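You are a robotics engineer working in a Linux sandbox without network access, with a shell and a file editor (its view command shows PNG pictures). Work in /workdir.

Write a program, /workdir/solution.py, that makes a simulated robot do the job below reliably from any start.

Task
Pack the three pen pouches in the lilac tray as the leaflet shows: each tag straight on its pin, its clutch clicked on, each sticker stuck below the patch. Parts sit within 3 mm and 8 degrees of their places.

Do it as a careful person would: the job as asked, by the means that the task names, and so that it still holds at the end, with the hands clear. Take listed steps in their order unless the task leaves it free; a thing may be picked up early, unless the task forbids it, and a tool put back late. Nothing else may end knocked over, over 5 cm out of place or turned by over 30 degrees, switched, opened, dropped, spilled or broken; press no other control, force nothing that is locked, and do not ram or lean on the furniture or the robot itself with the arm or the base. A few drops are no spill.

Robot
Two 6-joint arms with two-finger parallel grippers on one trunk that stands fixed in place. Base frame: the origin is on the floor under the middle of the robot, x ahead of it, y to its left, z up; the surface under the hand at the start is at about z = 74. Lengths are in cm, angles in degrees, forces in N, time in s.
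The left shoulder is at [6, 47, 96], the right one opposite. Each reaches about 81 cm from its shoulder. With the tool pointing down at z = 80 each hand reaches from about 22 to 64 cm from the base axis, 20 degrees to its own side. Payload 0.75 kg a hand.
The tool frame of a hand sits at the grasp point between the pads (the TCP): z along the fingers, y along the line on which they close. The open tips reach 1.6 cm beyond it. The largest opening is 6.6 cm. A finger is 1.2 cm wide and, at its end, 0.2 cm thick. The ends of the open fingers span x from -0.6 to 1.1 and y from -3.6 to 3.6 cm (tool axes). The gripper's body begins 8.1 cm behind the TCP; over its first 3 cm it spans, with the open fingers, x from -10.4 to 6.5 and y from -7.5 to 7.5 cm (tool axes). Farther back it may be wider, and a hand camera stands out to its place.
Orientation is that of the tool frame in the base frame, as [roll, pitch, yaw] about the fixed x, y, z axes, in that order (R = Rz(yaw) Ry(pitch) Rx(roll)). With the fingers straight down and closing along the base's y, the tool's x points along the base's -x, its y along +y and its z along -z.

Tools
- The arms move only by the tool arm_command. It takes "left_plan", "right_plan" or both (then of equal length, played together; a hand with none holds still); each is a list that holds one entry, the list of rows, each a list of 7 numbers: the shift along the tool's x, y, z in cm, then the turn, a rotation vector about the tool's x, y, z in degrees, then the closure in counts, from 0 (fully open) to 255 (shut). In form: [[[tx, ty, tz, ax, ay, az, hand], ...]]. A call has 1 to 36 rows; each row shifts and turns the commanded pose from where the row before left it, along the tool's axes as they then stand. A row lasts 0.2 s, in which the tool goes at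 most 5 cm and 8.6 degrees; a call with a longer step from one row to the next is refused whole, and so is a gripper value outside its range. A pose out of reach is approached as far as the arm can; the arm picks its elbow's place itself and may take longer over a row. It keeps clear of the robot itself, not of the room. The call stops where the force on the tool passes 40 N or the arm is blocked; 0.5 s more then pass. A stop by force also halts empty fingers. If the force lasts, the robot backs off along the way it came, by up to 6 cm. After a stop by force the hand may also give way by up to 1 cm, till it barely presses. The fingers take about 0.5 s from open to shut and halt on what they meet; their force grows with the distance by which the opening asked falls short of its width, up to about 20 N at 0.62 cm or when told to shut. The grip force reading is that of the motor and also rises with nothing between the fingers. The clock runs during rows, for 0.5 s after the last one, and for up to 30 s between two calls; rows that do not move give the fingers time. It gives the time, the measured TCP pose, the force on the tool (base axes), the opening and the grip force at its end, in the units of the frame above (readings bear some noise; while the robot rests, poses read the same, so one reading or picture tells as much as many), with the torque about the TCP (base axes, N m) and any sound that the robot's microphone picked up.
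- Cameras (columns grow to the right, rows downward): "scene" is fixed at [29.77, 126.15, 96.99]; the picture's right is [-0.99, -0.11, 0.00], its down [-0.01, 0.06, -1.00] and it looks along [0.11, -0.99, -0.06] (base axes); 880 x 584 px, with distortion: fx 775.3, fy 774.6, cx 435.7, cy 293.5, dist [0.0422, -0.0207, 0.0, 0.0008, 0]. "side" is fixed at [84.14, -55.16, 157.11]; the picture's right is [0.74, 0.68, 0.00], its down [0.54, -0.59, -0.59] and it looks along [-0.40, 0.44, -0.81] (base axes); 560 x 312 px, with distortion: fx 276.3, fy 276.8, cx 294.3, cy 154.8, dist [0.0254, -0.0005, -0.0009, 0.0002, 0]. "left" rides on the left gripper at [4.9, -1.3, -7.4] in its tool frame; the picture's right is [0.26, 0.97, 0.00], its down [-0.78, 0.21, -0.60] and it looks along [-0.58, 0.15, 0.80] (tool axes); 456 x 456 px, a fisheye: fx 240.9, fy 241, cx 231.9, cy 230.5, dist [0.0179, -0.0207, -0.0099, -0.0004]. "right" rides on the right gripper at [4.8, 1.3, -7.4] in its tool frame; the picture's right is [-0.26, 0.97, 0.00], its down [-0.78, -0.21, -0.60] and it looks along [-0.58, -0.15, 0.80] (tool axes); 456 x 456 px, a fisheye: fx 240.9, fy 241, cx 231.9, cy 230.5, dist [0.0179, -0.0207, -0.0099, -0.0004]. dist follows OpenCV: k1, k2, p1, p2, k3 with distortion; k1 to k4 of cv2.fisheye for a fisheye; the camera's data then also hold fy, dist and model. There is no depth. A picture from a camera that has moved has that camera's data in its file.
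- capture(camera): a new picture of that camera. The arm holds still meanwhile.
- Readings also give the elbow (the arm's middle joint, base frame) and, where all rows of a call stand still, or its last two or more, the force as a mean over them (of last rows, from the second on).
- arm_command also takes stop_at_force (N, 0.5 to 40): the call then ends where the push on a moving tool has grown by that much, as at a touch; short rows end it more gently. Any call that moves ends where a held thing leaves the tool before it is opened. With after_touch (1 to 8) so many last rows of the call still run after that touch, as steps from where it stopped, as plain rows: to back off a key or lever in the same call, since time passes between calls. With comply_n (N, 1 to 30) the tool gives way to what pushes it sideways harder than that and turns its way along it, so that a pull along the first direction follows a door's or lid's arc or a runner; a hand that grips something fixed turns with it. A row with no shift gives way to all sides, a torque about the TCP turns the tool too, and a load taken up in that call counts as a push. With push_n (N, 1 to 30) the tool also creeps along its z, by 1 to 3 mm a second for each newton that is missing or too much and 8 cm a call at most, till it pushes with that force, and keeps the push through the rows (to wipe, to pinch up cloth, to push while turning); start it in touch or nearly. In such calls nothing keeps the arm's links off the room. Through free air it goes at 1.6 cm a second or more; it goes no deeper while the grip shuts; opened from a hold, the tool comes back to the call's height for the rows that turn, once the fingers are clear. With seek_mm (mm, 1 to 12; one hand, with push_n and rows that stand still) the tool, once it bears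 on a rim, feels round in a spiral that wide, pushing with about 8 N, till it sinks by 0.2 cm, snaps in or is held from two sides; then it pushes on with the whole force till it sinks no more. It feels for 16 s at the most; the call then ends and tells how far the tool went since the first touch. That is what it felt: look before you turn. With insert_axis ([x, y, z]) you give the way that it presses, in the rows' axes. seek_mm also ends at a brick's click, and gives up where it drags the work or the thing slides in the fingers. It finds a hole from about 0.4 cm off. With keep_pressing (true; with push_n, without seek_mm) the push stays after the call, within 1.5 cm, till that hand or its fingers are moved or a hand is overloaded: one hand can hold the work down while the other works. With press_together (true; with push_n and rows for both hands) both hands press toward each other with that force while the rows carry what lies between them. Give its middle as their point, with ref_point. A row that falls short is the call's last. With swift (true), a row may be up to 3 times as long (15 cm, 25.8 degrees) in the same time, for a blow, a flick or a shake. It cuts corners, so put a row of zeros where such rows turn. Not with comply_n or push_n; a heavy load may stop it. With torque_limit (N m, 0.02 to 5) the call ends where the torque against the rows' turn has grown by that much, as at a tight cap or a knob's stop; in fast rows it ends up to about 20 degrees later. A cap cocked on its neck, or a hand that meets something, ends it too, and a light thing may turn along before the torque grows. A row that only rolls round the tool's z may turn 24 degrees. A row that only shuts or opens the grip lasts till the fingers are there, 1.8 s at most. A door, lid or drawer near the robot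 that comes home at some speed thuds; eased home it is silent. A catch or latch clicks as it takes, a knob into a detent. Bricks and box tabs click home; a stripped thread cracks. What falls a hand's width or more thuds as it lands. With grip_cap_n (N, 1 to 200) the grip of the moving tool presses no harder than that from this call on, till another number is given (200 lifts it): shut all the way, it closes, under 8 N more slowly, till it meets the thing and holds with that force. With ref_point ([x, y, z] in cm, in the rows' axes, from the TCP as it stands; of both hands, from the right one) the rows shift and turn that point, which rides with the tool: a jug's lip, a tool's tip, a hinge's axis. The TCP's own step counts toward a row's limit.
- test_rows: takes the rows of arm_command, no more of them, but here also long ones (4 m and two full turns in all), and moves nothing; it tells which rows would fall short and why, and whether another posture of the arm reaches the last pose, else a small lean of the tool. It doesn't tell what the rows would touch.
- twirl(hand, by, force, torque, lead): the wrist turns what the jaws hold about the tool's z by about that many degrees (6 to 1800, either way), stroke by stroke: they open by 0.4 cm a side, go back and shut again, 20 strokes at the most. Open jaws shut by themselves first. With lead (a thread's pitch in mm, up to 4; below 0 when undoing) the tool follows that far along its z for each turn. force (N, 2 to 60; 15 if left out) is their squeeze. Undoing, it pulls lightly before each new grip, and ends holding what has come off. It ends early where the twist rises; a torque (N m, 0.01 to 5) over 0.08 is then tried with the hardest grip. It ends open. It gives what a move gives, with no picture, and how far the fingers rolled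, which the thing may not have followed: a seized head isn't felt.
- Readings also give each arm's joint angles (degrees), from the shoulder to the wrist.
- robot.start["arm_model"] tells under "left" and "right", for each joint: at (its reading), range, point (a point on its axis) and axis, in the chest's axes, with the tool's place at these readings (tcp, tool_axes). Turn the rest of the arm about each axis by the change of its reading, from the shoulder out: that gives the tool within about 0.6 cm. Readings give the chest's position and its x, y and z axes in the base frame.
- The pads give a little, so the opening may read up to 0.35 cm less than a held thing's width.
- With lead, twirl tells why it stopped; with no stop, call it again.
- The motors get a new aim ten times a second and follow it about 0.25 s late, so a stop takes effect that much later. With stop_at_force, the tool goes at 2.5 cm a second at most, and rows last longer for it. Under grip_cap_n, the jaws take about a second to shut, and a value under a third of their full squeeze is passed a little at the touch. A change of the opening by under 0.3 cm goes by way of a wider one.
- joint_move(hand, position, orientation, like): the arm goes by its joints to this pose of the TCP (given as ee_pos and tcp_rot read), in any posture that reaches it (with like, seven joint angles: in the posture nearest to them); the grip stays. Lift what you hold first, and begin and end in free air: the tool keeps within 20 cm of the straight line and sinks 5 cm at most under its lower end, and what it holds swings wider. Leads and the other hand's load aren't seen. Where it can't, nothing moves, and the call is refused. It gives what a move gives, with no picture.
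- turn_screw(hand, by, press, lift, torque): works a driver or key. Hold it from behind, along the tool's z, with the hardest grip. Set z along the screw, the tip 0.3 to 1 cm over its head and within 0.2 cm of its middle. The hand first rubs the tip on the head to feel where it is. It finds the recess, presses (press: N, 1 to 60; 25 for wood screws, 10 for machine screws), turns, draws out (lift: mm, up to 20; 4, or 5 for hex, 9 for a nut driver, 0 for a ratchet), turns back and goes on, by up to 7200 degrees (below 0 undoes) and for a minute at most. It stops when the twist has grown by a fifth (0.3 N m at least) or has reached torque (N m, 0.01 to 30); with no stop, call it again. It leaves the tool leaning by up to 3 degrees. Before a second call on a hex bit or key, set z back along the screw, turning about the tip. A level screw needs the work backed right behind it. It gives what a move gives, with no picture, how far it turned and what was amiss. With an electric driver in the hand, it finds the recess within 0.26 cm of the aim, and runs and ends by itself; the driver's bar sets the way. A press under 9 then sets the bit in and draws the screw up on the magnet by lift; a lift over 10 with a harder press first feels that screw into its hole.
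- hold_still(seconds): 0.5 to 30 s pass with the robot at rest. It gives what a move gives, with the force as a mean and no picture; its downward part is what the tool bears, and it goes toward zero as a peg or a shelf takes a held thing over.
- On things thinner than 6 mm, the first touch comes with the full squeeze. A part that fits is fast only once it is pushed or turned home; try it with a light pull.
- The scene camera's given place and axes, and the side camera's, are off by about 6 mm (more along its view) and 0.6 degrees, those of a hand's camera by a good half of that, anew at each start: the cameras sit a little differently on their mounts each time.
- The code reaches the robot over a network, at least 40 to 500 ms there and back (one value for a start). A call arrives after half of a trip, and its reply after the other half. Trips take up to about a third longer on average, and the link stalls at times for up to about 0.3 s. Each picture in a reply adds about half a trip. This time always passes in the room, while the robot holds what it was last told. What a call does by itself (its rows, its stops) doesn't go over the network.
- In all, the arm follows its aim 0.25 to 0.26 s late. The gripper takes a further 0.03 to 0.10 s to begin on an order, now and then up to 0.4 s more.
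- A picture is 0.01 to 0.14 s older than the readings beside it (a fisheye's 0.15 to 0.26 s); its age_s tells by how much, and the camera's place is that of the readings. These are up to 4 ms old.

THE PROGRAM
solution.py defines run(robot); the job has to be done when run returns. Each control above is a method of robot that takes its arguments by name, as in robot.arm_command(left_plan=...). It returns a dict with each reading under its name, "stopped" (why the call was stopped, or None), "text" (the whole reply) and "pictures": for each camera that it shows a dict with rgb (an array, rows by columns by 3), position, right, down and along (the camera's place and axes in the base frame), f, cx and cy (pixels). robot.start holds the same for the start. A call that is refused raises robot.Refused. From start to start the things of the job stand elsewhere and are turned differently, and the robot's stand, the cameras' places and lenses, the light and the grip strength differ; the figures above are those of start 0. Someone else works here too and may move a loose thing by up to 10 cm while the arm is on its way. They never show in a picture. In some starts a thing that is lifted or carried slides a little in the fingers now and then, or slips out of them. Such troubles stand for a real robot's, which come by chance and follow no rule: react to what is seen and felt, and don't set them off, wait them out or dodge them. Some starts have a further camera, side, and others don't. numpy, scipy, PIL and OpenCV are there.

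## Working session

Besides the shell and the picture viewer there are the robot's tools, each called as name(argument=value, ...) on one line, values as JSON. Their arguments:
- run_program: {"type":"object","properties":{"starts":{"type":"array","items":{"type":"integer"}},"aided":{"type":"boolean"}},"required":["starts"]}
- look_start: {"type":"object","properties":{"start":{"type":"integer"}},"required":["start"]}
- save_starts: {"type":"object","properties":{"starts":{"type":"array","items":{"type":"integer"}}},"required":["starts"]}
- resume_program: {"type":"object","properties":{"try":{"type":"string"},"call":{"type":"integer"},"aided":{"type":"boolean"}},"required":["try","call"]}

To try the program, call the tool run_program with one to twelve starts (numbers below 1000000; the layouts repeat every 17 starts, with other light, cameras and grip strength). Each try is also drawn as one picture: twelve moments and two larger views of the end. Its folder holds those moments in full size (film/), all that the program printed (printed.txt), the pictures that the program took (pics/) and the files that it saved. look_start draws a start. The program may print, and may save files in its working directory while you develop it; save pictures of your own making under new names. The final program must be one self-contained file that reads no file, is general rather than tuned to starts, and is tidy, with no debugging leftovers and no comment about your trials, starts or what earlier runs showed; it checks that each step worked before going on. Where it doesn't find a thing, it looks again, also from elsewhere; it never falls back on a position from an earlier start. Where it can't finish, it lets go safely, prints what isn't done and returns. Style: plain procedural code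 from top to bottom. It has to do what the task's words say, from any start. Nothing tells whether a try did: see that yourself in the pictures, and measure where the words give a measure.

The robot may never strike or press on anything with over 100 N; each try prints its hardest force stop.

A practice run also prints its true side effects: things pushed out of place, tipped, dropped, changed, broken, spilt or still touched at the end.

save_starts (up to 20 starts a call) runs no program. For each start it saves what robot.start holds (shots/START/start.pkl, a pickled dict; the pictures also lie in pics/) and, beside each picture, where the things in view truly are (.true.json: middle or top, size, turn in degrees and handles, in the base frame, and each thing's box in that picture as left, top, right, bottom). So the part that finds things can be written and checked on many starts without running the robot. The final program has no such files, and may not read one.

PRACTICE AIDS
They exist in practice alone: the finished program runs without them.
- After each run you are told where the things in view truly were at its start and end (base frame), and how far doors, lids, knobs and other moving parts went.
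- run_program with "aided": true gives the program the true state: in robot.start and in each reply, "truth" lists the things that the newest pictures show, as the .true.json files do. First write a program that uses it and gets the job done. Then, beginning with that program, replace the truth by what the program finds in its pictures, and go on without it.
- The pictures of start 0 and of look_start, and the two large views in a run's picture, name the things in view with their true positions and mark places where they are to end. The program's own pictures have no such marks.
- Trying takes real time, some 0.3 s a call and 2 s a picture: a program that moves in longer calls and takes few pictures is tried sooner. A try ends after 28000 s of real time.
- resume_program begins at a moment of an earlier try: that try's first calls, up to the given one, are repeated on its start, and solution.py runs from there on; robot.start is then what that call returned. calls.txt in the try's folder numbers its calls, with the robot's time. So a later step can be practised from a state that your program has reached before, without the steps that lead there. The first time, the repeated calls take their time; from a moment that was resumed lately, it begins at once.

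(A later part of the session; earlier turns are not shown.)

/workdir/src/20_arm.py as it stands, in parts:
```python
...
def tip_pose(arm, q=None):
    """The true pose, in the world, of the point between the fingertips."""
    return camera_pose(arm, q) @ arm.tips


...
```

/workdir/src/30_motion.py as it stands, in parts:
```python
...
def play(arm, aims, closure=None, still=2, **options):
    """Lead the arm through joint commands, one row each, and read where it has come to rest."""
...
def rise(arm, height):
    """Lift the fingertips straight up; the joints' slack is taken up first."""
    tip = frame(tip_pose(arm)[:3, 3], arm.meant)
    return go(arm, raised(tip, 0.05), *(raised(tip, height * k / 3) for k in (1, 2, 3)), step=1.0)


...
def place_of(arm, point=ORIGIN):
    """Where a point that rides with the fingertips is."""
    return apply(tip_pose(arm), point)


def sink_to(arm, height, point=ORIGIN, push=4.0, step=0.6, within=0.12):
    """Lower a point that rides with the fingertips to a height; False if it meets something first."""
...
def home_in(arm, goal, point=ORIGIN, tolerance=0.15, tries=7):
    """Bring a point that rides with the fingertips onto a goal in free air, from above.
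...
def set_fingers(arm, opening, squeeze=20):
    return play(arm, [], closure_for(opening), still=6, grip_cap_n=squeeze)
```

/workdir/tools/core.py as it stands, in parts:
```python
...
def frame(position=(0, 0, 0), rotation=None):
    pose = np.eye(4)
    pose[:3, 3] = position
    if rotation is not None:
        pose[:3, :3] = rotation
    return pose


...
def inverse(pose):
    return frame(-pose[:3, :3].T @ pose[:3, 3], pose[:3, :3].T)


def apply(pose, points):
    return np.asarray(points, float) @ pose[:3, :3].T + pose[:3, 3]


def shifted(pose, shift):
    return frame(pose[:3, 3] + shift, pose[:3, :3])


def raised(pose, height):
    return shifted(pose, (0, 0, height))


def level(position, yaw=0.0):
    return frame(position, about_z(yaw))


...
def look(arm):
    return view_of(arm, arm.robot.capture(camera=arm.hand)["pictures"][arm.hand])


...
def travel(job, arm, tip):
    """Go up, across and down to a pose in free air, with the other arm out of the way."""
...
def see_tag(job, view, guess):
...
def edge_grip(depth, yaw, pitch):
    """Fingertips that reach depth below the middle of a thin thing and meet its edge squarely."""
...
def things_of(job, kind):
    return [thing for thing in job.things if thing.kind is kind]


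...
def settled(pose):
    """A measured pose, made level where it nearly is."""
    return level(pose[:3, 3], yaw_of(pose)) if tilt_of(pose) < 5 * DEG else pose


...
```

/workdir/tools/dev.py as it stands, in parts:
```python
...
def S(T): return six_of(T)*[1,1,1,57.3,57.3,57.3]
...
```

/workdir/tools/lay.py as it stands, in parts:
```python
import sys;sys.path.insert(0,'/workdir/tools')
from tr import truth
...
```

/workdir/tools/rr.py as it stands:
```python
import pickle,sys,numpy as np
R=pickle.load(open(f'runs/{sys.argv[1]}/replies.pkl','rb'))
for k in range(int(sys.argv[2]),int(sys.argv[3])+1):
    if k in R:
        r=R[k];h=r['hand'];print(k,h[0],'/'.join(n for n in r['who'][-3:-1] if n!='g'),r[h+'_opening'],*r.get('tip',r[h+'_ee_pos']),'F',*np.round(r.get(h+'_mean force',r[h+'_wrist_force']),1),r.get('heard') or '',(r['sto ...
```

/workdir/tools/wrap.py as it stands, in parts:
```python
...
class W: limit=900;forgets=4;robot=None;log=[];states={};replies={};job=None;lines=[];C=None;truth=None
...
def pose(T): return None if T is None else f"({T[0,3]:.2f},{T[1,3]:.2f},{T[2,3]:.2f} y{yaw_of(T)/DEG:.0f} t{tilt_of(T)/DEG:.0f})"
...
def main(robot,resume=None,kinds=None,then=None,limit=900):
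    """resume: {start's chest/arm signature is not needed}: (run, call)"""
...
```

resume_program(try="037_start19", call=61)

```text
start 19: the program ran to its end; ended at 661 s after 234 calls; force stops 0; side effects: none; picture: runs/042_start19/film.png
truly, at the start (base frame, cm): black pen pouch middle [42.0, 28.5, 77.0], turned 94.0 degrees; small hang tag middle [45.9, -16.5, 76.2], turned -87.0 degrees; domed sticker middle [45.9, -31.1, 76.3], turned -90.0 degrees; blue pen pouch middle [64.9, 27.9, 76.9], turned -78.0 degrees; small hang tag middle [52.5, -16.5, 76.2], turned -94.0 degrees; domed sticker middle [52.5, -31.1, 76.3], turned -90.0 degrees; red pen pouch middle [51.1, 45.1, 76.1], turned -84.0 degrees; small hang tag middle [59.1, -16.5, 76.2], turned -88.0 degrees; domed sticker middle [59.1, -31.1, 76.3], turned -90.0 degrees; pin clutch middle [46.0, -40.8, 74.6], turned 0.0 degrees; pin clutch middle [34.7, -7.5, 74.6], turned 30.0 degrees; pin clutch middle [62.8, -22.6, 75.5], turned -77.0 degrees; lilac packing tray middle [53.3, 2.5, 75.7], turned -90.0 degrees; green work board middle [52.5, 2.5, 75.0], turned -90.0 degrees
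truly, at the end (base frame, cm): black pen pouch middle [42.0, 28.5, 77.0], turned 94.0 degrees; small hang tag middle [45.8, -16.7, 76.2], turned -91.0 degrees; domed sticker middle [45.9, -31.1, 76.3], turned -90.0 degrees; blue pen pouch middle [65.0, 27.9, 76.9], turned -78.0 degrees; small hang tag middle [53.2, -17.0, 76.2], turned -91.0 degrees; domed sticker middle [52.5, -31.1, 76.3], turned -90.0 degrees; red pen pouch middle [51.1, 45.1, 76.1], turned -84.0 degrees; small hang tag middle [59.1, -16.5, 76.2], turned -88.0 degrees; domed sticker middle [59.1, -31.1, 76.3], turned -90.0 degrees; pin clutch middle [34.7, -7.5, 74.6], turned 30.0 degrees; pin clutch middle [62.8, -22.6, 75.5], turned -77.0 degrees; green work board middle [52.5, 2.5, 75.0], turned -90.0 degrees; lilac packing tray middle [53.3, 2.5, 75.7], turned -90.0 degrees; blue work board middle [63.0, 2.5, 53.1], turned -90.0 degrees; tagging leaflet middle [88.9, -0.7, 87.3], turned -75.0 degrees
71 b cap 20 10 0.6 open 4.6 off [ 0.01 -0.08  0.1 ] F [0.51 0.7  3.9 ]
    o4.6 [-0.1 -0.   0.2 -6.6 -0.2 -2.9] o4.6 [-0.  -0.   0.  -0.1 -0.  -0. ] o4.59 [-0.  -0.   0.  -0.1  0.  -0. ]
100 d cap 20 35 0.6 open 5.83 off [ 0.06  0.01 -0.08] F [-5.05 -1.93  2.86]
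    o5.83 [-0.  -0.   0.  -0.4  0.1  0. ] o5.83 [-0.  -0.   0.   0.2  0.2  0.1] o5.83 [ 0.   0.  -0.   0.1 -0.1 -0. ]
121 b cap 20 35 0.6 open 4.68 off [ 0.15 -0.02 -0.  ] F [-3.71 -2.9   3.19]
    o4.68 [-0.1  0.   0.1 -1.2 -0.1 -1.7] o4.68 [ 0.   0.   0.   0.1 -0.2  0. ] o4.68 [-0.  -0.  -0.  -0.2  0.3 -0.1]
144 d cap 8 35 0.6 open 5.85 off [ 0.01 -0.04 -0.1 ] F [-5.94 -2.87  3.05]
    o5.85 [-0.  -0.1  0.2 -5.5 -0.5 -1.1] o5.85 [-0.  -0.  -0.   2.  -1.1  0.3] o5.85 [-0.  -0.  -0.  -0.3  0.   0.2]
167 b cap 8 35 0.6 open 4.74 off [ 0.12 -0.15  0.06] F [-1.63 -0.76  3.04]
    o4.74 [ 0.  -0.1  0.1 -0.1 -0.3 -1.2] o4.74 [ 0.  -0.1 -0.1  0.1 -4.3  2.3] o4.74 [-0.  -0.  -0.  -0.2  0.2 -0.1]
192 d cap 20 40 0.55 open 5.84 off [ 0.07 -0.01  0.14] F [-6.35 -3.02  4.02]
    o5.84 [ 0.  -0.   0.   0.7  0.4 -0.1] o5.79 [-0.2 -0.2 -0.1 -2.8 -0.6 -0.2] o5.79 [ 0.   0.  -0.   0.3  0.1  0.2]
216 d cap 20 15 0.5 open 5.83 off [-0.11 -0.01 -0.02] F [-2.63 -1.02  3.58]
    o5.8 [-0.1 -0.1 -0.   1.1 -3.9 -0.4] o5.8 [ 0.   0.  -0.  -0.2 -0.3 -0.1] o5.8 [-0.  -0.   0.   0.2  0.3  0.1]
241 b cap 8 5 0.6 open 4.65 off [ 0.1  -0.07  0.28] F [3.95 3.1  2.68]
    o4.67 [-0.1 -0.1  0.1 -3.1 -0.6 -1.7] unseen
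256 d cap 8 40 0.55 open 5.87 off [ 0.07  0.12 -0.13] F [-4.21 -1.56  3.91]
    o5.87 [-0.1  0.1  0.1 -0.1 -0.2 -0.1] o5.87 [-0.  -0.   0.   0.3  0.1  0.2] o5.87 [-0.  -0.   0.   0.1  0.2  0.1]
278 b cap 20 30 0.5 open 4.7 off [-0.06 -0.06  0.05] F [-4.17 -3.38  2.99]
    o4.7 [-0.1 -0.   0.3 -3.2  1.5 -1.5] o4.7 [-0.  -0.  -0.  -0.   0.1 -0.1] o4.7 [ 0.   0.  -0.  -0.  -0.1  0. ]
calls 295 views 0 real 349 cpu 4 home 0
```

```bash
cd /workdir
sed -n '/^418 MOVE/,/^455 MOVE/p' runs/041_start23/trace.txt | cut -c1-130; python3 tools/rr.py 041_start23 432 452; sed -n '/^308 MOVE/,/^351 MOVE/p' runs/041_start23/trace.txt | cut -c1-130
```

```text
418 MOVE sticker right 1 (-0.55,-33.82,-0.44 y0 t0) y0p5 > blue y1p5
420  seen v63 True (-0.78,-33.63,-0.11 y-0 t0) T(-0.8,-33.6,-0.2 y0 t0)
422  home True [0.01 0.07 0.1 ] 1c drag 3.1
427  picked (0.02,0.00,0.18 y0 t0) 3.29
429  held v64 (-0.01,-0.00,0.02 y0 t0) (-7.01,-0.38,4.22 y1 t0) T(-7.0,-0.4,4.0 y1 t0)
429  patch (0.08,-0.06,2.03 y1 t0)
434  home True [0.04 0.01 0.07] 4c drag 3.3
436  held v65 (0.00,-0.00,-0.01 y0 t0) (-5.03,-0.19,2.84 y1 t0) T(-5.0,-0.2,2.7 y1 t0)
440  lowered True [ 0.07 -0.04  0.17] [-3.41 -1.6   8.97]
447  home True [-0.01 -0.    0.15] 4c drag 3.5
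455  patch (0.19,0.10,2.02 y0 t0)
455  CHECK v66 sticker blue False (0.06,0.38,-0.07 y1 t0) T(-4.9,0.5,2.1 y1 t0)
455 MOVE sticker right 1 (-7.29,-33.78,-0.39 y-0 t0) y-0p5 > red y-0p5
432 r home_in 3.29 -4.9 0.01 3.18 F -0.1 1.0 3.3  
433 r home_in/sink_to 3.29 -4.91 -0.01 2.96 F 0.4 1.2 3.3  
434 r home_in 3.29 -4.99 -0.11 2.81 F -0.2 0.7 3.0  
435 r lower/sink_to 3.29 -5.07 -0.21 2.34 F -0.1 0.8 3.3  
437 r lower/sink_to 3.29 -5.03 -0.18 2.27 F 0.3 0.9 3.2  
438 r lower/sink_to 3.29 -5.01 -0.18 2.04 F -0.8 0.3 4.7  
439 r lower/sink_to 3.29 -5.0 -0.18 2.02 F -1.8 -1.1 6.5  
440 r lower/sink_to 3.29 -4.97 -0.16 2.01 F -3.4 -1.6 9.0  
441 r carry_out/let_go 4.77 -4.94 -0.19 1.87 F -4.7 -3.2 6.6  
442 r rise/go 4.77 -4.65 -0.32 4.68 F 1.2 2.0 -5.5  
443 r carry_out/press_down 0.0 -4.56 -0.38 4.93 F 0.2 0.8 -4.5  
444 r home_in 0.0 -4.06 0.33 4.5 F 0.1 1.2 3.3  
445 r home_in/sink_to 0.0 -4.06 0.32 3.87 F 0.8 1.0 3.5  
446 r home_in/sink_to 0.0 -4.04 0.35 3.3 F 1.0 0.7 3.5  
447 r home_in 0.0 -4.54 -0.13 3.33 F 0.4 0.6 3.5  
448 r press_down/sink_to 0.0 -4.56 -0.13 3.09 F 0.5 1.0 3.5  
449 r press_down/sink_to 0.0 -4.54 -0.16 2.77 F 0.4 0.9 3.6  
450 r press_down/sink_to 0.0 -4.52 -0.17 2.36 F -1.1 -0.1 3.7  
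451 r press_down/sink_to 0.0 -4.48 -0.15 2.31 F -0.1 0.4 8.8  
452 r rise/go 0.0 -4.32 -0.12 4.86 F 0.3 0.6 -5.8  
308 MOVE clutch right 1 (-13.22,-44.70,-1.80 y0 t0) y-0p0 > blue y46p0
310  seen v54 True (-13.26,-44.84,-1.85 y0 t0) T(-13.3,-44.8,-1.9 y-28 t0)
312  home True [-0.02  0.02  0.08] 1c drag 3.4
316  picked (0.06,0.00,-0.11 y0 t0) 1.39
318  held v55 (0.04,0.04,-0.11 y0 t0) (6.31,-0.20,4.71 y46 t1) T(6.3,-0.3,4.8 y18 t1)
318  patch (0.08,-0.01,2.01 y1 t0)
329  home False [-0.16 -0.14 -0.45] 10c drag 3.1
329  lowered False [-0.16 -0.14  0.95] [1.93 2.01 0.72]
332  held v56 (0.01,-0.01,-0.05 y0 t0) (6.18,0.06,5.04 y46 t0) T(6.2,-0.1,5.2 y18 t0)
332  patch (0.07,0.01,1.99 y1 t0)
341  home True [0.07 0.05 0.12] 8c drag 3.2
349   !!  snap ['lower', 'click_on', 'slide']
349  lowered True [ 0.12  0.01 -0.11] [2.27 2.34 4.05]
351 MOVE clutch right 2 (20.69,-13.21,-1.80 y0 t0) y-0p30 > red y45p30
```

```bash
cd /workdir; for r in 037_start17 041_start23 041_start19; do sed -n '/MOVE sticker/,$p' runs/$r/trace.txt | grep -E 'MOVE sticker [rl]|seen|picked|held|lowered|CHECK' | awk '/MOVE/{printf "\n%s %s ",$1,$NF} /seen/{split($5,a,",");printf "seenz %s ",a[3]} /picked/{printf "pk %s %s ",$3,$NF} /held/{split($4,a,",");printf "h %s ",a[3]} /lowered/{gsub(/ +/," ");printf "%s",substr($0,index($0,"["))} /CHECK/{printf " %s %s",$7,$8}' | head -5; done; echo; sed -n '/^477 MOVE/,/^534 MOVE/p' runs/041_start19/trace.txt | grep -E 'held|CHECK' | cut -c1-120
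```

```text
676 y0p5 seenz -0.25 pk (-0.09,0.00,-0.02 3.26 h -0.06 h 0.01 [ 0. -0.02 -0.01] [0.05 1.07 7.49] (0.00,-0.07,-0.02 y-4
719 y-0p5 seenz -0.23 pk (0.02,0.00,-0.04 3.26 h -0.02 h 0.02 [ 0.06 0.11 -0.03] [-2.15 -1.15 8.86] (0.02,0.04,-0.02 y1
761 y0p5 seenz -0.23 pk (-0.07,0.00,-0.04 3.27 h -0.01 h -0.01 [ 0.14 0.03 -0. ] [-1.99 -1.04 10.46] (0.10,-0.01,0.00 y0
378 y-0p5 seenz -0.09 pk (0.02,0.00,-0.07 3.25 h 0.01 h -0.01 [ 0.13 -0.12 -0.08] [-6.26 -5.92 8.24] (0.16,-0.13,-0.05 y0
418 y1p5 seenz -0.11 pk (0.02,0.00,0.18 3.29 h 0.02 h -0.01 [ 0.07 -0.04 0.17] [-3.41 -1.6 8.97] (0.06,0.38,-0.07 y1
455 y-0p5 seenz -0.12 pk (-0.04,0.00,0.04 3.31 h -0.01 h -0.01 [ 0.11 -0.15 0. ] [-3.46 -1.08 9.4 ] (0.13,0.04,-0.06 y1
491 y10p5 seenz 2.28 pk (-0.22,-0.04,-0.02 3.28 h -0.01 h -0.02 [ 0.1 -0.11 -0.05] [-1.99 -0.51 9.15] (0.12,-0.11,-0.05 y0
477 y49p40 seenz -0.32 pk (-0.09,-0.11,0.05 3.26 h 0.07 h 0.00 h 0.01 [0.1 0.2 0.09] [-11.15 -14.37 7.62] (0.18,0.27,-0.20 y3
534 y49p40 seenz -0.11 pk (-0.05,-0.06,-0.04 3.29 h -0.06 h 0.00 h -0.00 [0.05 0.1 0.18] [-4.92 -6.59 8.55] (0.05,0.02,0.17 y0
585 y-1p10 seenz -0.12 pk (0.13,0.00,0.19 3.29 h -0.03 h -0.01 [0.05 0. 0.13] [-9.58 -8.79 7.53] (-0.01,-0.07,-0.06 y1
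494  held v87 (0.12,0.13,0.07 y-0 t0) (-6.70,7.46,8.22 y-1 t0) T(-6.7,7.4,8.1 y1 t1)
496  held v88 (-0.00,-0.00,0.00 y-0 t0) (-4.82,7.61,6.33 y-2 t0) T(-4.9,7.6,6.2 y1 t1)
505  held v89 (-0.02,-0.02,0.01 y-0 t0) (-5.01,7.53,2.86 y-1 t0) T(-5.0,7.5,2.7 y2 t1)
534  CHECK v93 sticker black False (0.18,0.27,-0.20 y3 t0) T(-4.8,7.8,2.1 y2 t0)
```

```bash
cd /workdir; python3 - <<'E'
import pickle
for run in('041_start19','041_start23'):
    R=pickle.load(open(f'/workdir/runs/{run}/replies.pkl','rb'));o=[]
    for k,r in R.items():
        h=r['hand']
        if 'set_fingers' in r['who'] and 'pick' in r['who'] and k-1 in R and 'sink_to' in R[k-1]['who']:
            z=[R[j]['tip'][2] for j in(k-3,k-2,k-1,k) if j in R];o.append(f"{r[h+'_opening']:.1f}:"+','.join(f'{b-a:.2f}' for a,b in zip(z,z[1:])).replace('-0.','-.'))
    print(' '.join(o))
E
```

```text
5.1:-.55,-.15,-.12 5.1:-.34,-.60,-.09 5.2:-.03,-.25,-.29 5.1:-.55,-.29,-.05 4.0:-.43,-.20,-.08 4.3:-.37,-.50,-.17 4.2:-.37,-.60,-.20 4.2:-.61,-.52,-.23 4.3:-.56,-.47,-.23 4.3:-.45,-.48,-.34 4.1:-.64,-.19,-.16 1.4:-.54,-.41,-.11 1.4:-.60,-.37,-.09 3.5:-.19,-.20,0.22 3.3:-.45,-.22,0.00 3.3:-.52,-.24,-.14
5.1:-.44,-.61,-.03 5.1:-.62,-.25,-.01 5.1:-.23,-.18,-.24 5.1:-.54,-.56,-.16 5.1:-.51,-.18,-.26 4.2:-.47,-.32,-.03 4.2:-.50,-.23,-.11 4.2:-.59,-.49,-.06 1.4:-.53,-.29,0.02 1.4:-.48,-.46,-.03 1.5:-.01,-.46,0.07 3.2:-.45,-.53,-.08 3.3:-.47,-.24,-.10 3.3:-.50,-.21,-.09 3.3:-.21,-.04,0.13
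```

```bash
cd /workdir; cat > solution.py <<'E'
import sys; sys.path.insert(0,'/workdir/tools')
import wrap
from wrap import *
def exp(job):
    arm=job.arms['right'];tag=sorted(things_of(job,TAG),key=lambda t:t.pose[0,3])[0];spot=level((-8,-26.3,-1.5))
    for n,(s,cap,pitch,push) in enumerate(((0,20,10,0),(-.3,20,0,2),(-.3,20,15,2),(-.3,20,30,2),(-.3,9,30,1.5),(0,20,30,4),(-.3,20,40,4),(0,9,15,1.5),(-.3,20,20,4),(0,20,35,2))):
        set_fingers(arm,6.6)
        grip=level((0,0,-.05),51.3*DEG)@frame((s*(pitch>0),0,0))@edge_grip(.05 if push else .5,0,pitch*DEG)
        travel(job,arm,raised(tag.pose@grip,3.5));v=look(arm);T=see_tag(job,v,tag.pose)
        if T is None: print('lost');return
        tag.pose=settled(T);tip=tag.pose@grip
        travel(job,arm,raised(tip,2.6));home_in(arm,tip[:3,3]+(0,0,.9),tolerance=0.1)
        if push: sink_to(arm,tip[2,3]-0.5,push=push,step=.25)
        else: sink_to(arm,tip[2,3]+0.1,step=.5)
        F=arm.force[2]-arm.drag;off=apply(inverse(tip),place_of(arm));roll=np.arcsin(tip_pose(arm)[2,1])/DEG
        play(arm,[],255,still=7,grip_cap_n=cap);held=inverse(tip_pose(arm))@tag.pose
        print(W.robot.n,'s',s,'cap',cap,'p',pitch,'push',push,f'F {F:.1f} roll {roll:.1f} z {place_of(arm)[2]-tip[2,3]:.2f}','open',arm.opening,'off',off)
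        if arm.opening>5.4:
          rise(arm,2);out=[]
          for k in range(2):
            v=look(arm);T=see_tag(job,v,v.pose@v.tips@held)
            if T is None or arm.opening<5.4: out.append(f'unseen {arm.opening}');break
            new=inverse(v.pose@v.tips)@T;out.append(f"o{arm.opening} {S(inverse(held)@new).round(1)}");held=new
            if k==0: go(arm,shifted(tip,(0,0,5)),shifted(spot@grip,(4,0,5)),raised(spot@grip,2.6))
          print('   ',*out)
          if arm.opening>5.4: home_in(arm,spot[:3,3]+(0,0,.9),held[:3,3],0.4);sink_to(arm,spot[2,3]+0.1,held[:3,3],step=.4,push=2);tag.pose=spot
        set_fingers(arm,6.6);rise(arm,2.5)
def run(robot): wrap.main(robot,resume=('037_start19',61),then=exp)
E
```

```text
(no output)
```

resume_program(try="037_start19", call=61)

```text
start 19: the program ran to its end; ended at 623 s after 241 calls; force stops 0; side effects: none; picture: runs/043_start19/film.png
truly, at the start (base frame, cm): black pen pouch middle [42.0, 28.5, 77.0], turned 94.0 degrees; small hang tag middle [45.9, -16.5, 76.2], turned -87.0 degrees; domed sticker middle [45.9, -31.1, 76.3], turned -90.0 degrees; blue pen pouch middle [64.9, 27.9, 76.9], turned -78.0 degrees; small hang tag middle [52.5, -16.5, 76.2], turned -94.0 degrees; domed sticker middle [52.5, -31.1, 76.3], turned -90.0 degrees; red pen pouch middle [51.1, 45.1, 76.1], turned -84.0 degrees; small hang tag middle [59.1, -16.5, 76.2], turned -88.0 degrees; domed sticker middle [59.1, -31.1, 76.3], turned -90.0 degrees; pin clutch middle [46.0, -40.8, 74.6], turned 0.0 degrees; pin clutch middle [34.7, -7.5, 74.6], turned 30.0 degrees; pin clutch middle [62.8, -22.6, 75.5], turned -77.0 degrees; lilac packing tray middle [53.3, 2.5, 75.7], turned -90.0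 degrees; green work board middle [52.5, 2.5, 75.0], turned -90.0 degrees
truly, at the end (base frame, cm): black pen pouch middle [41.6, 26.4, 77.0], turned 97.0 degrees; small hang tag middle [44.9, -23.6, 75.0], turned -90.0 degrees; domed sticker middle [48.2, -32.9, 76.3], turned -87.0 degrees; blue pen pouch middle [64.7, 26.9, 76.9], turned -75.0 degrees; small hang tag middle [54.2, -18.4, 76.2], turned -91.0 degrees; domed sticker middle [54.8, -32.6, 76.3], turned -87.0 degrees; red pen pouch middle [51.1, 45.1, 76.1], turned -84.0 degrees; small hang tag middle [60.8, -17.9, 76.2], turned -84.0 degrees; domed sticker middle [61.4, -32.3, 76.3], turned -87.0 degrees; pin clutch middle [34.7, -7.5, 74.6], turned 30.0 degrees; pin clutch middle [64.9, -23.7, 75.5], turned -73.0 degrees; green work board middle [53.3, 0.9, 75.0], turned -87.0 degrees; lilac packing tray middle [54.1, 0.9, 75.7], turned -87.0 degrees; blue work board middle [63.0, 2.5, 53.1], turned -90.0 degrees
71 s 0 cap 20 p 10 push 0 F 0.0 roll 0.1 z -0.07 open 6.01 off [ 0.06 -0.04  0.04]
    o5.85 [-0.   0.   0.  -0.5  0.1  0.6] o5.83 [-0.  -0.   0.  -1.   1.9  0.1]
96 s -0.3 cap 20 p 0 push 2 F 2.5 roll 0.3 z 0.03 open 5.8 off [-0.02 -0.01 -0.03]
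    o5.8 [ 0.2 -0.1  0.  -0.6 -0.4  0.1] o5.8 [-0. -0. -0.  0. -0.  0.]
123 s -0.3 cap 20 p 15 push 2 F 2.9 roll 0.3 z 0.06 open 5.81 off [-0.02 -0.1  -0.05]
    o5.81 [ 0.3 -0.1  0.  -0.7 -0.4  0.3] o5.81 [-0.  -0.   0.  -0.   0.1  0. ]
151 s -0.3 cap 20 p 30 push 2 F 3.7 roll 0.2 z 0.29 open 3.24 off [-0.   -0.07 -0.18]
167 s -0.3 cap 9 p 30 push 1.5 F 3.6 roll 0.2 z 0.03 open 5.84 off [-0.02 -0.07 -0.05]
    o5.84 [ 0.3 -0.1 -0.  -0.5 -0.4  0.1] o5.85 [-0.  -0.   0.   0.3  0.   0.1]
192 s 0 cap 20 p 30 push 4 F 4.4 roll 0.4 z 0.03 open 5.8 off [-0.02 -0.04 -0.07]
    o5.8 [ 0.3 -0.2 -0.  -0.4 -0.2  0.3] o5.8 [0.  0.  0.  0.1 0.  0. ]
216 s -0.3 cap 20 p 40 push 4 F 5.3 roll 0.4 z 0.04 open 5.82 off [-0.06  0.03 -0.01]
    o5.82 [ 0.2  0.  -0.  -0.5 -0.2  0.9] o5.84 [-0.  -0.  -0.  -0.  -0.2  0.4]
239 s 0 cap 9 p 15 push 1.5 F 6.1 roll 0.1 z 0.05 open 5.9 off [ 0.1   0.06 -0.07]
    o5.9 [ 0.2 -0.1  0.1  0.1  0.3  0.3] o5.9 [-0. -0.  0. -0. -0. -0.]
266 s -0.3 cap 20 p 20 push 4 F 5.2 roll -0.0 z 0.02 open 5.82 off [ 0.13  0.   -0.05]
    o5.82 [ 0.3  0.   0.   0.6  0.8 -1. ] o5.82 [-0.  -0.   0.   0.1  0.1  0.1]
291 s 0 cap 20 p 35 push 2 F 4.8 roll 0.3 z 0.08 open 5.81 off [-0.05 -0.1  -0.02]
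    o5.81 [ 0.3  0.   0.   0.1 -0.1 -0.1] o5.81 [ 0.   0.   0.   0.1 -0.   0. ]
calls 302 views 0 real 323 cpu 5 home 0
```

```bash
cd /workdir && ls && wc -l src/*.py && cat src/00_head.py src/10_frames.py src/20_arm.py src/30_motion.py
```

```text
pics
runs
shots
solution.py
src
start0
tools
v
   20 src/00_head.py
   86 src/10_frames.py
  133 src/20_arm.py
  132 src/30_motion.py
   81 src/40_camera.py
   95 src/45_edges.py
   54 src/48_fingers.py
  122 src/49_room.py
  108 src/50_tray.py
  216 src/60_things.py
   43 src/70_kinds.py
  101 src/75_scene.py
  150 src/80_plan.py
  249 src/85_handle.py
 1590 total
"""Pack three pen pouches in the tray, then give each its tag, its clutch and its sticker.

Lengths are in cm and angles in radians.  The world frame is the tray's frame as first seen:
its origin is the middle of the tray's top, x points away from the robot and z up.  Each arm's
true pose is learnt from its hand camera's views of the tray, and every grasp and placement is
aimed from close pictures and checked afterwards.
"""
from itertools import product
from types import SimpleNamespace

import cv2
import numpy as np
from scipy.optimize import least_squares
from scipy.spatial.transform import Rotation

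DEG = np.pi / 180
HANDS = ("right", "left")
ORIGIN = np.zeros(3)


# ---------------------------------------------------------------- frames

def frame(position=(0, 0, 0), rotation=None):
    pose = np.eye(4)
    pose[:3, 3] = position
    if rotation is not None:
        pose[:3, :3] = rotation
    return pose


def about_x(angle):
    c, s = np.cos(angle), np.sin(angle)
    return np.array([[1, 0, 0], [0, c, -s], [0, s, c]])


def about_y(angle):
    c, s = np.cos(angle), np.sin(angle)
    return np.array([[c, 0, s], [0, 1, 0], [-s, 0, c]])


def about_z(angle):
    c, s = np.cos(angle), np.sin(angle)
    return np.array([[c, -s, 0], [s, c, 0], [0, 0, 1]])


def twist(six):
    """The pose for a shift and a rotation vector."""
    return frame(six[:3], cv2.Rodrigues(np.array(six[3:6], float))[0])


def turn_between(a, b):
    """The rotation vector, in world axes, that takes pose a to pose b."""
    return Rotation.from_matrix(b[:3, :3] @ a[:3, :3].T).as_rotvec()


def inverse(pose):
    return frame(-pose[:3, :3].T @ pose[:3, 3], pose[:3, :3].T)


def apply(pose, points):
    return np.asarray(points, float) @ pose[:3, :3].T + pose[:3, 3]


def shifted(pose, shift):
    return frame(pose[:3, 3] + shift, pose[:3, :3])


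def raised(pose, height):
    return shifted(pose, (0, 0, height))


def level(position, yaw=0.0):
    return frame(position, about_z(yaw))


def yaw_of(pose):
    return np.arctan2(pose[1, 0], pose[0, 0])


def tilt_of(pose):
    return np.arccos(np.clip(pose[2, 2], -1, 1))


def wrapped(angle):
    return (angle + np.pi) % (2 * np.pi) - np.pi


def pointing(position, yaw=0.0, pitch=0.0):
    """A tool pose with the fingers down, leaning by pitch toward the heading yaw."""
    return frame(position, about_z(yaw) @ about_y(np.pi - pitch))


def backed(pose, distance):
    """A tool pose drawn back along its fingers."""
    return pose @ frame((0, 0, -distance))


def six_of(pose):
    return np.r_[pose[:3, 3], cv2.Rodrigues(pose[:3, :3])[0].ravel()]


def apart(a, b):
    """How far two poses lie from each other, seen from above."""
    return np.hypot(*(a[:2, 3] - b[:2, 3]))


# ---------------------------------------------------------------- arm model

JOINTS = [0, 1, 3, 4, 5, 6]
FINGERTIP = (0.35, 0, 1.6)            # the point between the ends of the fingers, from the TCP
# Spread of an arm's unknowns: joint zeros; sag of shoulder, elbow and wrist; camera mount; base.
ERROR_SPREAD = np.r_[np.array([1.5, 1.0, 1.0, 4.0, 4.0, 2.0, 0.4, 0.3, 0.2]) * DEG,
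                     0.5, 0.5, 0.8, [0.6 * DEG] * 3, [2.5] * 3, [0.4 * DEG, 0.4 * DEG, 2 * DEG]]
MOUNT, BASE = slice(9, 15), slice(15, 21)
# How far a joint's command leads the joint when it moves down and when it moves up.
SLACK = np.array([[-0.28, -1.55, -0.3, -0.1, -0.3, -0.2], [0.28, 0.15, 0.45, 0.1, -0.1, 0.2]]) * DEG
SLACK_DOUBT = np.array([0.3, 1.5, 1.0, 0.4, 0.4, 0.4]) * DEG
TRAY_GUESS = np.array([46, -12, 76.5])                    # where, in the base frame, the search for the tray begins


def new_arm(robot, hand):
    start = robot.start
    model = start["arm_model"][hand]
    points = np.array(model["point"])[JOINTS]
    at = np.array(model["at"])[JOINTS] * DEG
    upper = points[2] - points[1]
    arm = SimpleNamespace(
        robot=robot, hand=hand, side=np.sign(model["axis"][0][2]),
        shoulder=points[1] + start["chest position"], upper=np.linalg.norm(upper),
        bend=np.arctan2(np.hypot(*upper[:2]), upper[2]) - at[1],
        fore=np.linalg.norm(points[4] - points[2]), wrist=np.linalg.norm(model["tcp"] - points[4]),
        limits=np.array(model["range"])[JOINTS].T * DEG, slack=SLACK.copy(), closure=0, drag=4.0, load=[], heard="",
        errors=np.zeros(len(ERROR_SPREAD)), base=frame(-TRAY_GUESS), sightings=[], fingers_seen=False)
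    take_readings(arm, start)
    arm.aim = arm.q.copy()
    arm.mount = inverse(forward(arm, arm.q)) @ stated_camera(start["pictures"][hand])
    arm.tips = inverse(arm.mount) @ frame(FINGERTIP)
    arm.meant = tip_pose(arm)[:3, :3]
    arm.view = view_of(arm, start["pictures"][hand])
    return arm


def forward(arm, q):
    """The TCP's pose in the base frame for the joint angles q."""
    swing = about_z(arm.side * q[0])
    a, b = q[1] + arm.bend, q[1] + q[2]
    wrist = arm.shoulder + swing @ (arm.upper * np.sin(a) + arm.fore * np.sin(b), 0,
                                    arm.upper * np.cos(a) + arm.fore * np.cos(b))
    axes = swing @ about_y(b) @ about_z(arm.side * q[3]) @ about_y(q[4]) @ about_z(arm.side * q[5])
    return frame(wrist + arm.wrist * axes[:, 2], axes)


def backward(arm, pose):
    """The joint angles for TCP poses in the base frame, or for the nearest ones within reach."""
    x, y, z = np.moveaxis(pose[..., :3, 3] - arm.wrist * pose[..., :3, 2] - arm.shoulder, -1, 0)
    span = np.clip(np.sqrt(x * x + y * y + z * z), 5, arm.upper + arm.fore - 0.01)
    swing, lean = np.arctan2(y, x), np.arctan2(np.hypot(x, y), z)
    upper = lean - np.arccos((arm.upper ** 2 + span ** 2 - arm.fore ** 2) / (2 * arm.upper * span)) - arm.bend
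    fore = lean + np.arccos((arm.fore ** 2 + span ** 2 - arm.upper ** 2) / (2 * arm.fore * span))
    east, north, up = np.moveaxis(pose[..., :3, :3], (-2, -1), (0, 1))
    ahead, aside = np.cos(swing) * east + np.sin(swing) * north, np.cos(swing) * north - np.sin(swing) * east
    across, along = np.cos(fore) * ahead - np.sin(fore) * up, np.sin(fore) * ahead + np.cos(fore) * up
    return np.stack([arm.side * swing, upper, fore - upper, arm.side * np.arctan2(aside[2], across[2]),
                     np.arccos(np.clip(along[2], -1, 1)), arm.side * np.arctan2(along[1], -along[0])], axis=-1)


def jacobian(arm, q):
    pose = forward(arm, q)
    columns = []
    for step in np.eye(6) * 1e-5:
        near = forward(arm, q + step)
        spin = near[:3, :3] @ pose[:3, :3].T
        columns.append(np.r_[near[:3, 3] - pose[:3, 3], spin[2, 1], spin[0, 2], spin[1, 0]] / 1e-5)
    return np.array(columns).T


def sharpened(arm, q, read, turn_error):
    """Blend rounded joint angles with a finer reading of the TCP's pose."""
    pose = forward(arm, q)
    weight = np.repeat([1 / 0.012, 1 / turn_error], 3)
    slope = jacobian(arm, q) * weight[:, None]
    miss = np.r_[read[:3, 3] - pose[:3, 3], turn_between(pose, read)] * weight
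    return q + np.linalg.solve(slope.T @ slope + np.eye(6) / 0.001 ** 2, slope.T @ miss)


def take_readings(arm, reply):
    axes = Rotation.from_euler("xyz", reply[arm.hand + "_tcp_rot"], degrees=True).as_matrix()
    arm.q = sharpened(arm, np.array(reply[arm.hand + "_joint angles"])[JOINTS] * DEG,
                      frame(reply[arm.hand + "_ee_pos"], axes), 0.001)
    arm.opening = reply[arm.hand + "_opening"]
    arm.force = np.array(reply.get(arm.hand + "_mean force", reply[arm.hand + "_wrist_force"]))
    arm.heard += str(reply.get("heard") or "")
    arm.reply = reply


def joint_errors(arm, q, errors):
    """What has to be added to the read joint angles to get the true ones."""
    upper, fore, roll, nod = q[..., 1] + arm.bend, q[..., 1] + q[..., 2], arm.side * q[..., 3], q[..., 4]
    sag = errors[8] + 0.25 * DEG
    return errors[:6] + np.stack([0 * nod, errors[6] * (np.sin(upper) + 0.6 * np.sin(fore) - 1.3), errors[7] * (np.sin(fore) - 1),
                                  -sag * arm.side * np.sin(fore) * np.sin(roll) * np.sin(nod),
                                  sag * (np.cos(fore) * np.sin(nod) + np.sin(fore) * np.cos(roll) * np.cos(nod)), 0 * nod], axis=-1)


def camera_pose(arm, q=None, errors=None):
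    """The hand camera's true pose in the world."""
    q = arm.q if q is None else q
    errors = arm.errors if errors is None else errors
    return (twist(errors[BASE]) @ arm.base @ forward(arm, q + joint_errors(arm, q, errors))
            @ arm.mount @ twist(errors[MOUNT]))


def tip_pose(arm, q=None):
    """The true pose, in the world, of the point between the fingertips."""
    return camera_pose(arm, q) @ arm.tips


def joints_for(arm, tip):
    """The joint readings at which the fingertips are at this world pose."""
    q = backward(arm, inverse(twist(arm.errors[BASE]) @ arm.base) @ tip
                 @ inverse(arm.mount @ twist(arm.errors[MOUNT]) @ arm.tips))
    return q - joint_errors(arm, q - arm.errors[:6], arm.errors)


def strain(arm, tip):
    """A cost for reaching poses: it grows toward a stretched elbow and the joints' stops, and is endless beyond."""
    q = joints_for(arm, tip)
    room = 2.5 * np.minimum(q - arm.limits[0], arm.limits[1] - q).min(axis=-1)
    ease = np.minimum(room, np.minimum(q[..., 2] - arm.bend - 14 * DEG, 2 * q[..., 4] - 20 * DEG)) / DEG
    twisted = (q[..., 3] / (90 * DEG)) ** 2 + (q[..., 5] / (140 * DEG)) ** 2
    return np.where(ease < 5, np.inf, (np.maximum(0, 26 - ease) / 12) ** 2 + twisted)


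def heading(arm, place):
    """The direction from the arm's shoulder to a place."""
    x, y, _ = place - apply(arm.base, arm.shoulder)
    return np.arctan2(y, x)


# ---------------------------------------------------------------- motion

def play(arm, aims, closure=None, still=2, **options):
    """Lead the arm through joint commands, one row each, and read where it has come to rest."""
    closures = np.broadcast_to(arm.closure if closure is None else closure, len(aims) + still)
    rows, pose = [], forward(arm, arm.aim)
    for aim in aims:
        following = forward(arm, aim)
        step = inverse(pose) @ following
        rows.append([*step[:3, 3], *Rotation.from_matrix(step[:3, :3]).as_rotvec(degrees=True)])
        pose = following
    rows = np.column_stack([rows + [[0] * 6] * still, closures]).astype(float).tolist()
    for first in range(0, len(rows), 36):
        reply = arm.robot.arm_command(**{arm.hand + "_plan": [rows[first:first + 36]]}, **options)
        take_readings(arm, reply)
        if reply["stopped"]:
            break
    arm.closure = closures[-1]
    if reply["stopped"]:
        arm.aim = arm.q.copy()
    elif len(aims):
        arm.aim = np.array(aims[-1])
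    return not reply["stopped"]


def in_rows(arm, corners, step):
    """Cut a path through joint space into rows no longer than step, with a soft start and stop."""
    path = np.vstack([corners[:1]] + [np.linspace(a, b, 7)[1:] for a, b in zip(corners[:-1], corners[1:])])
    poses = [forward(arm, q) for q in path]
    needs = [max(np.linalg.norm(b[:3, 3] - a[:3, 3]) / step, np.linalg.norm(turn_between(a, b)) / (7 * DEG),
                 np.abs(change[:3]).max() / (1.5 * step * DEG), np.abs(change).max() / (9 * DEG)) + 1e-6
             for a, b, change in zip(poses[:-1], poses[1:], np.diff(path, axis=0))]
    marks = np.r_[0, np.cumsum(needs)]
    count = int(marks[-1]) + 4
    speeds = np.minimum(1, (np.minimum(np.arange(count), np.arange(count)[::-1]) + 0.5) / 3)
    reached = np.cumsum(speeds) / speeds.sum() * marks[-1]
    return list(np.stack([np.interp(reached, marks, column) for column in path.T], axis=1))


def learn_slack(arm, before):
    """A joint that has just moved shows where that edge of its slack lies.

    A lead far outside the usual slack means that the robot's command isn't where it was taken to be.
    """
    lead = np.clip(arm.aim - arm.q, SLACK[0] - SLACK_DOUBT, SLACK[1] + SLACK_DOUBT)
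    moved, width = arm.q - before, SLACK[1] - SLACK[0]
    low = np.clip(arm.slack[0], lead - width, lead)
    low = np.where(moved > 0.1 * DEG, lead - width, np.where(moved < -0.1 * DEG, lead, low))
    arm.aim, arm.slack = arm.q + lead, np.array([low, low + width])


def follow(arm, path, step=3.0):
    """Move through joint positions, with each joint's slack taken up."""
    corners, before, q = [arm.aim], arm.q, arm.q
    for following in path:
        before, q = q, following
        corners.append(q + np.where(q > before, arm.slack[1], arm.slack[0]))
    arrived = play(arm, in_rows(arm, corners, step))
    if arrived:
        learn_slack(arm, np.where((arm.q - before) * (q - before) > 0, before, arm.q))
    return arrived


def go(arm, *tips, step=3.0):
    arm.meant = tips[-1][:3, :3]
    return follow(arm, [joints_for(arm, tip) for tip in tips], step)


def rise(arm, height):
    """Lift the fingertips straight up; the joints' slack is taken up first."""
    tip = frame(tip_pose(arm)[:3, 3], arm.meant)
    return go(arm, raised(tip, 0.05), *(raised(tip, height * k / 3) for k in (1, 2, 3)), step=1.0)


def slide(arm, *shifts):
    """Shift the commanded pose without turning it; small turns would jolt the wrist."""
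    pose, aims = forward(arm, arm.aim), []
    for shift in shifts:
        count = max(1, round(np.linalg.norm(shift) / 0.4))
        aims += [backward(arm, shifted(pose, np.multiply(shift, (k + 1) / count))) for k in range(count)]
        pose = shifted(pose, shift)
    return play(arm, aims)


def place_of(arm, point=ORIGIN):
    """Where a point that rides with the fingertips is."""
    return apply(tip_pose(arm), point)


def sink_to(arm, height, point=ORIGIN, push=4.0, step=0.6, within=0.12):
    """Lower a point that rides with the fingertips to a height; False if it meets something first."""
    for _ in range(30):
        left = place_of(arm, point)[2] - height
        if left < within:
            return True
        before = arm.q
        if not slide(arm, (0, 0, -np.clip(0.85 * left, 0.2, step))) or arm.force[2] > arm.drag + push:
            break
        if arm.force[2] < arm.drag + 0.7:
            learn_slack(arm, before)
    return False


def home_in(arm, goal, point=ORIGIN, tolerance=0.15, tries=7):
    """Bring a point that rides with the fingertips onto a goal in free air, from above.

    The joints stick, so a small miss can't be corrected in place: the hand draws back and comes in
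    again the same way, with its command shifted by what was missed.  On the way down it feels how
    much of the force reading is the joints' own drag.
    """
    aside = about_z(heading(arm, goal))[:, 1]
    for attempt in range(tries):
        shift = (goal - place_of(arm, point)) * (1 if attempt < 2 else 0.6) + (0, 0, 0.15)
        if not slide(arm, (0, 0, shift[2] + 2), shift * (1, 1, 0) + 0.9 * aside, -0.9 * aside - (0, 0, 0.8), (0, 0, -1.2)):
            return False
        arm.drag = np.clip(arm.force[2], arm.drag if attempt else 2, 5)
        if not sink_to(arm, goal[2], point, within=0.3):
            return False
        miss = goal - place_of(arm, point)
        if np.hypot(*miss[:2]) < tolerance + 0.012 * attempt and miss[2] < 0.25:
            break
    return np.hypot(*miss[:2]) < tolerance + 0.15


def closure_for(opening):
    return np.clip(np.round(255 * (1 - opening / FULL_OPENING)), 0, 255)


def set_fingers(arm, opening, squeeze=20):
    return play(arm, [], closure_for(opening), still=6, grip_cap_n=squeeze)
```

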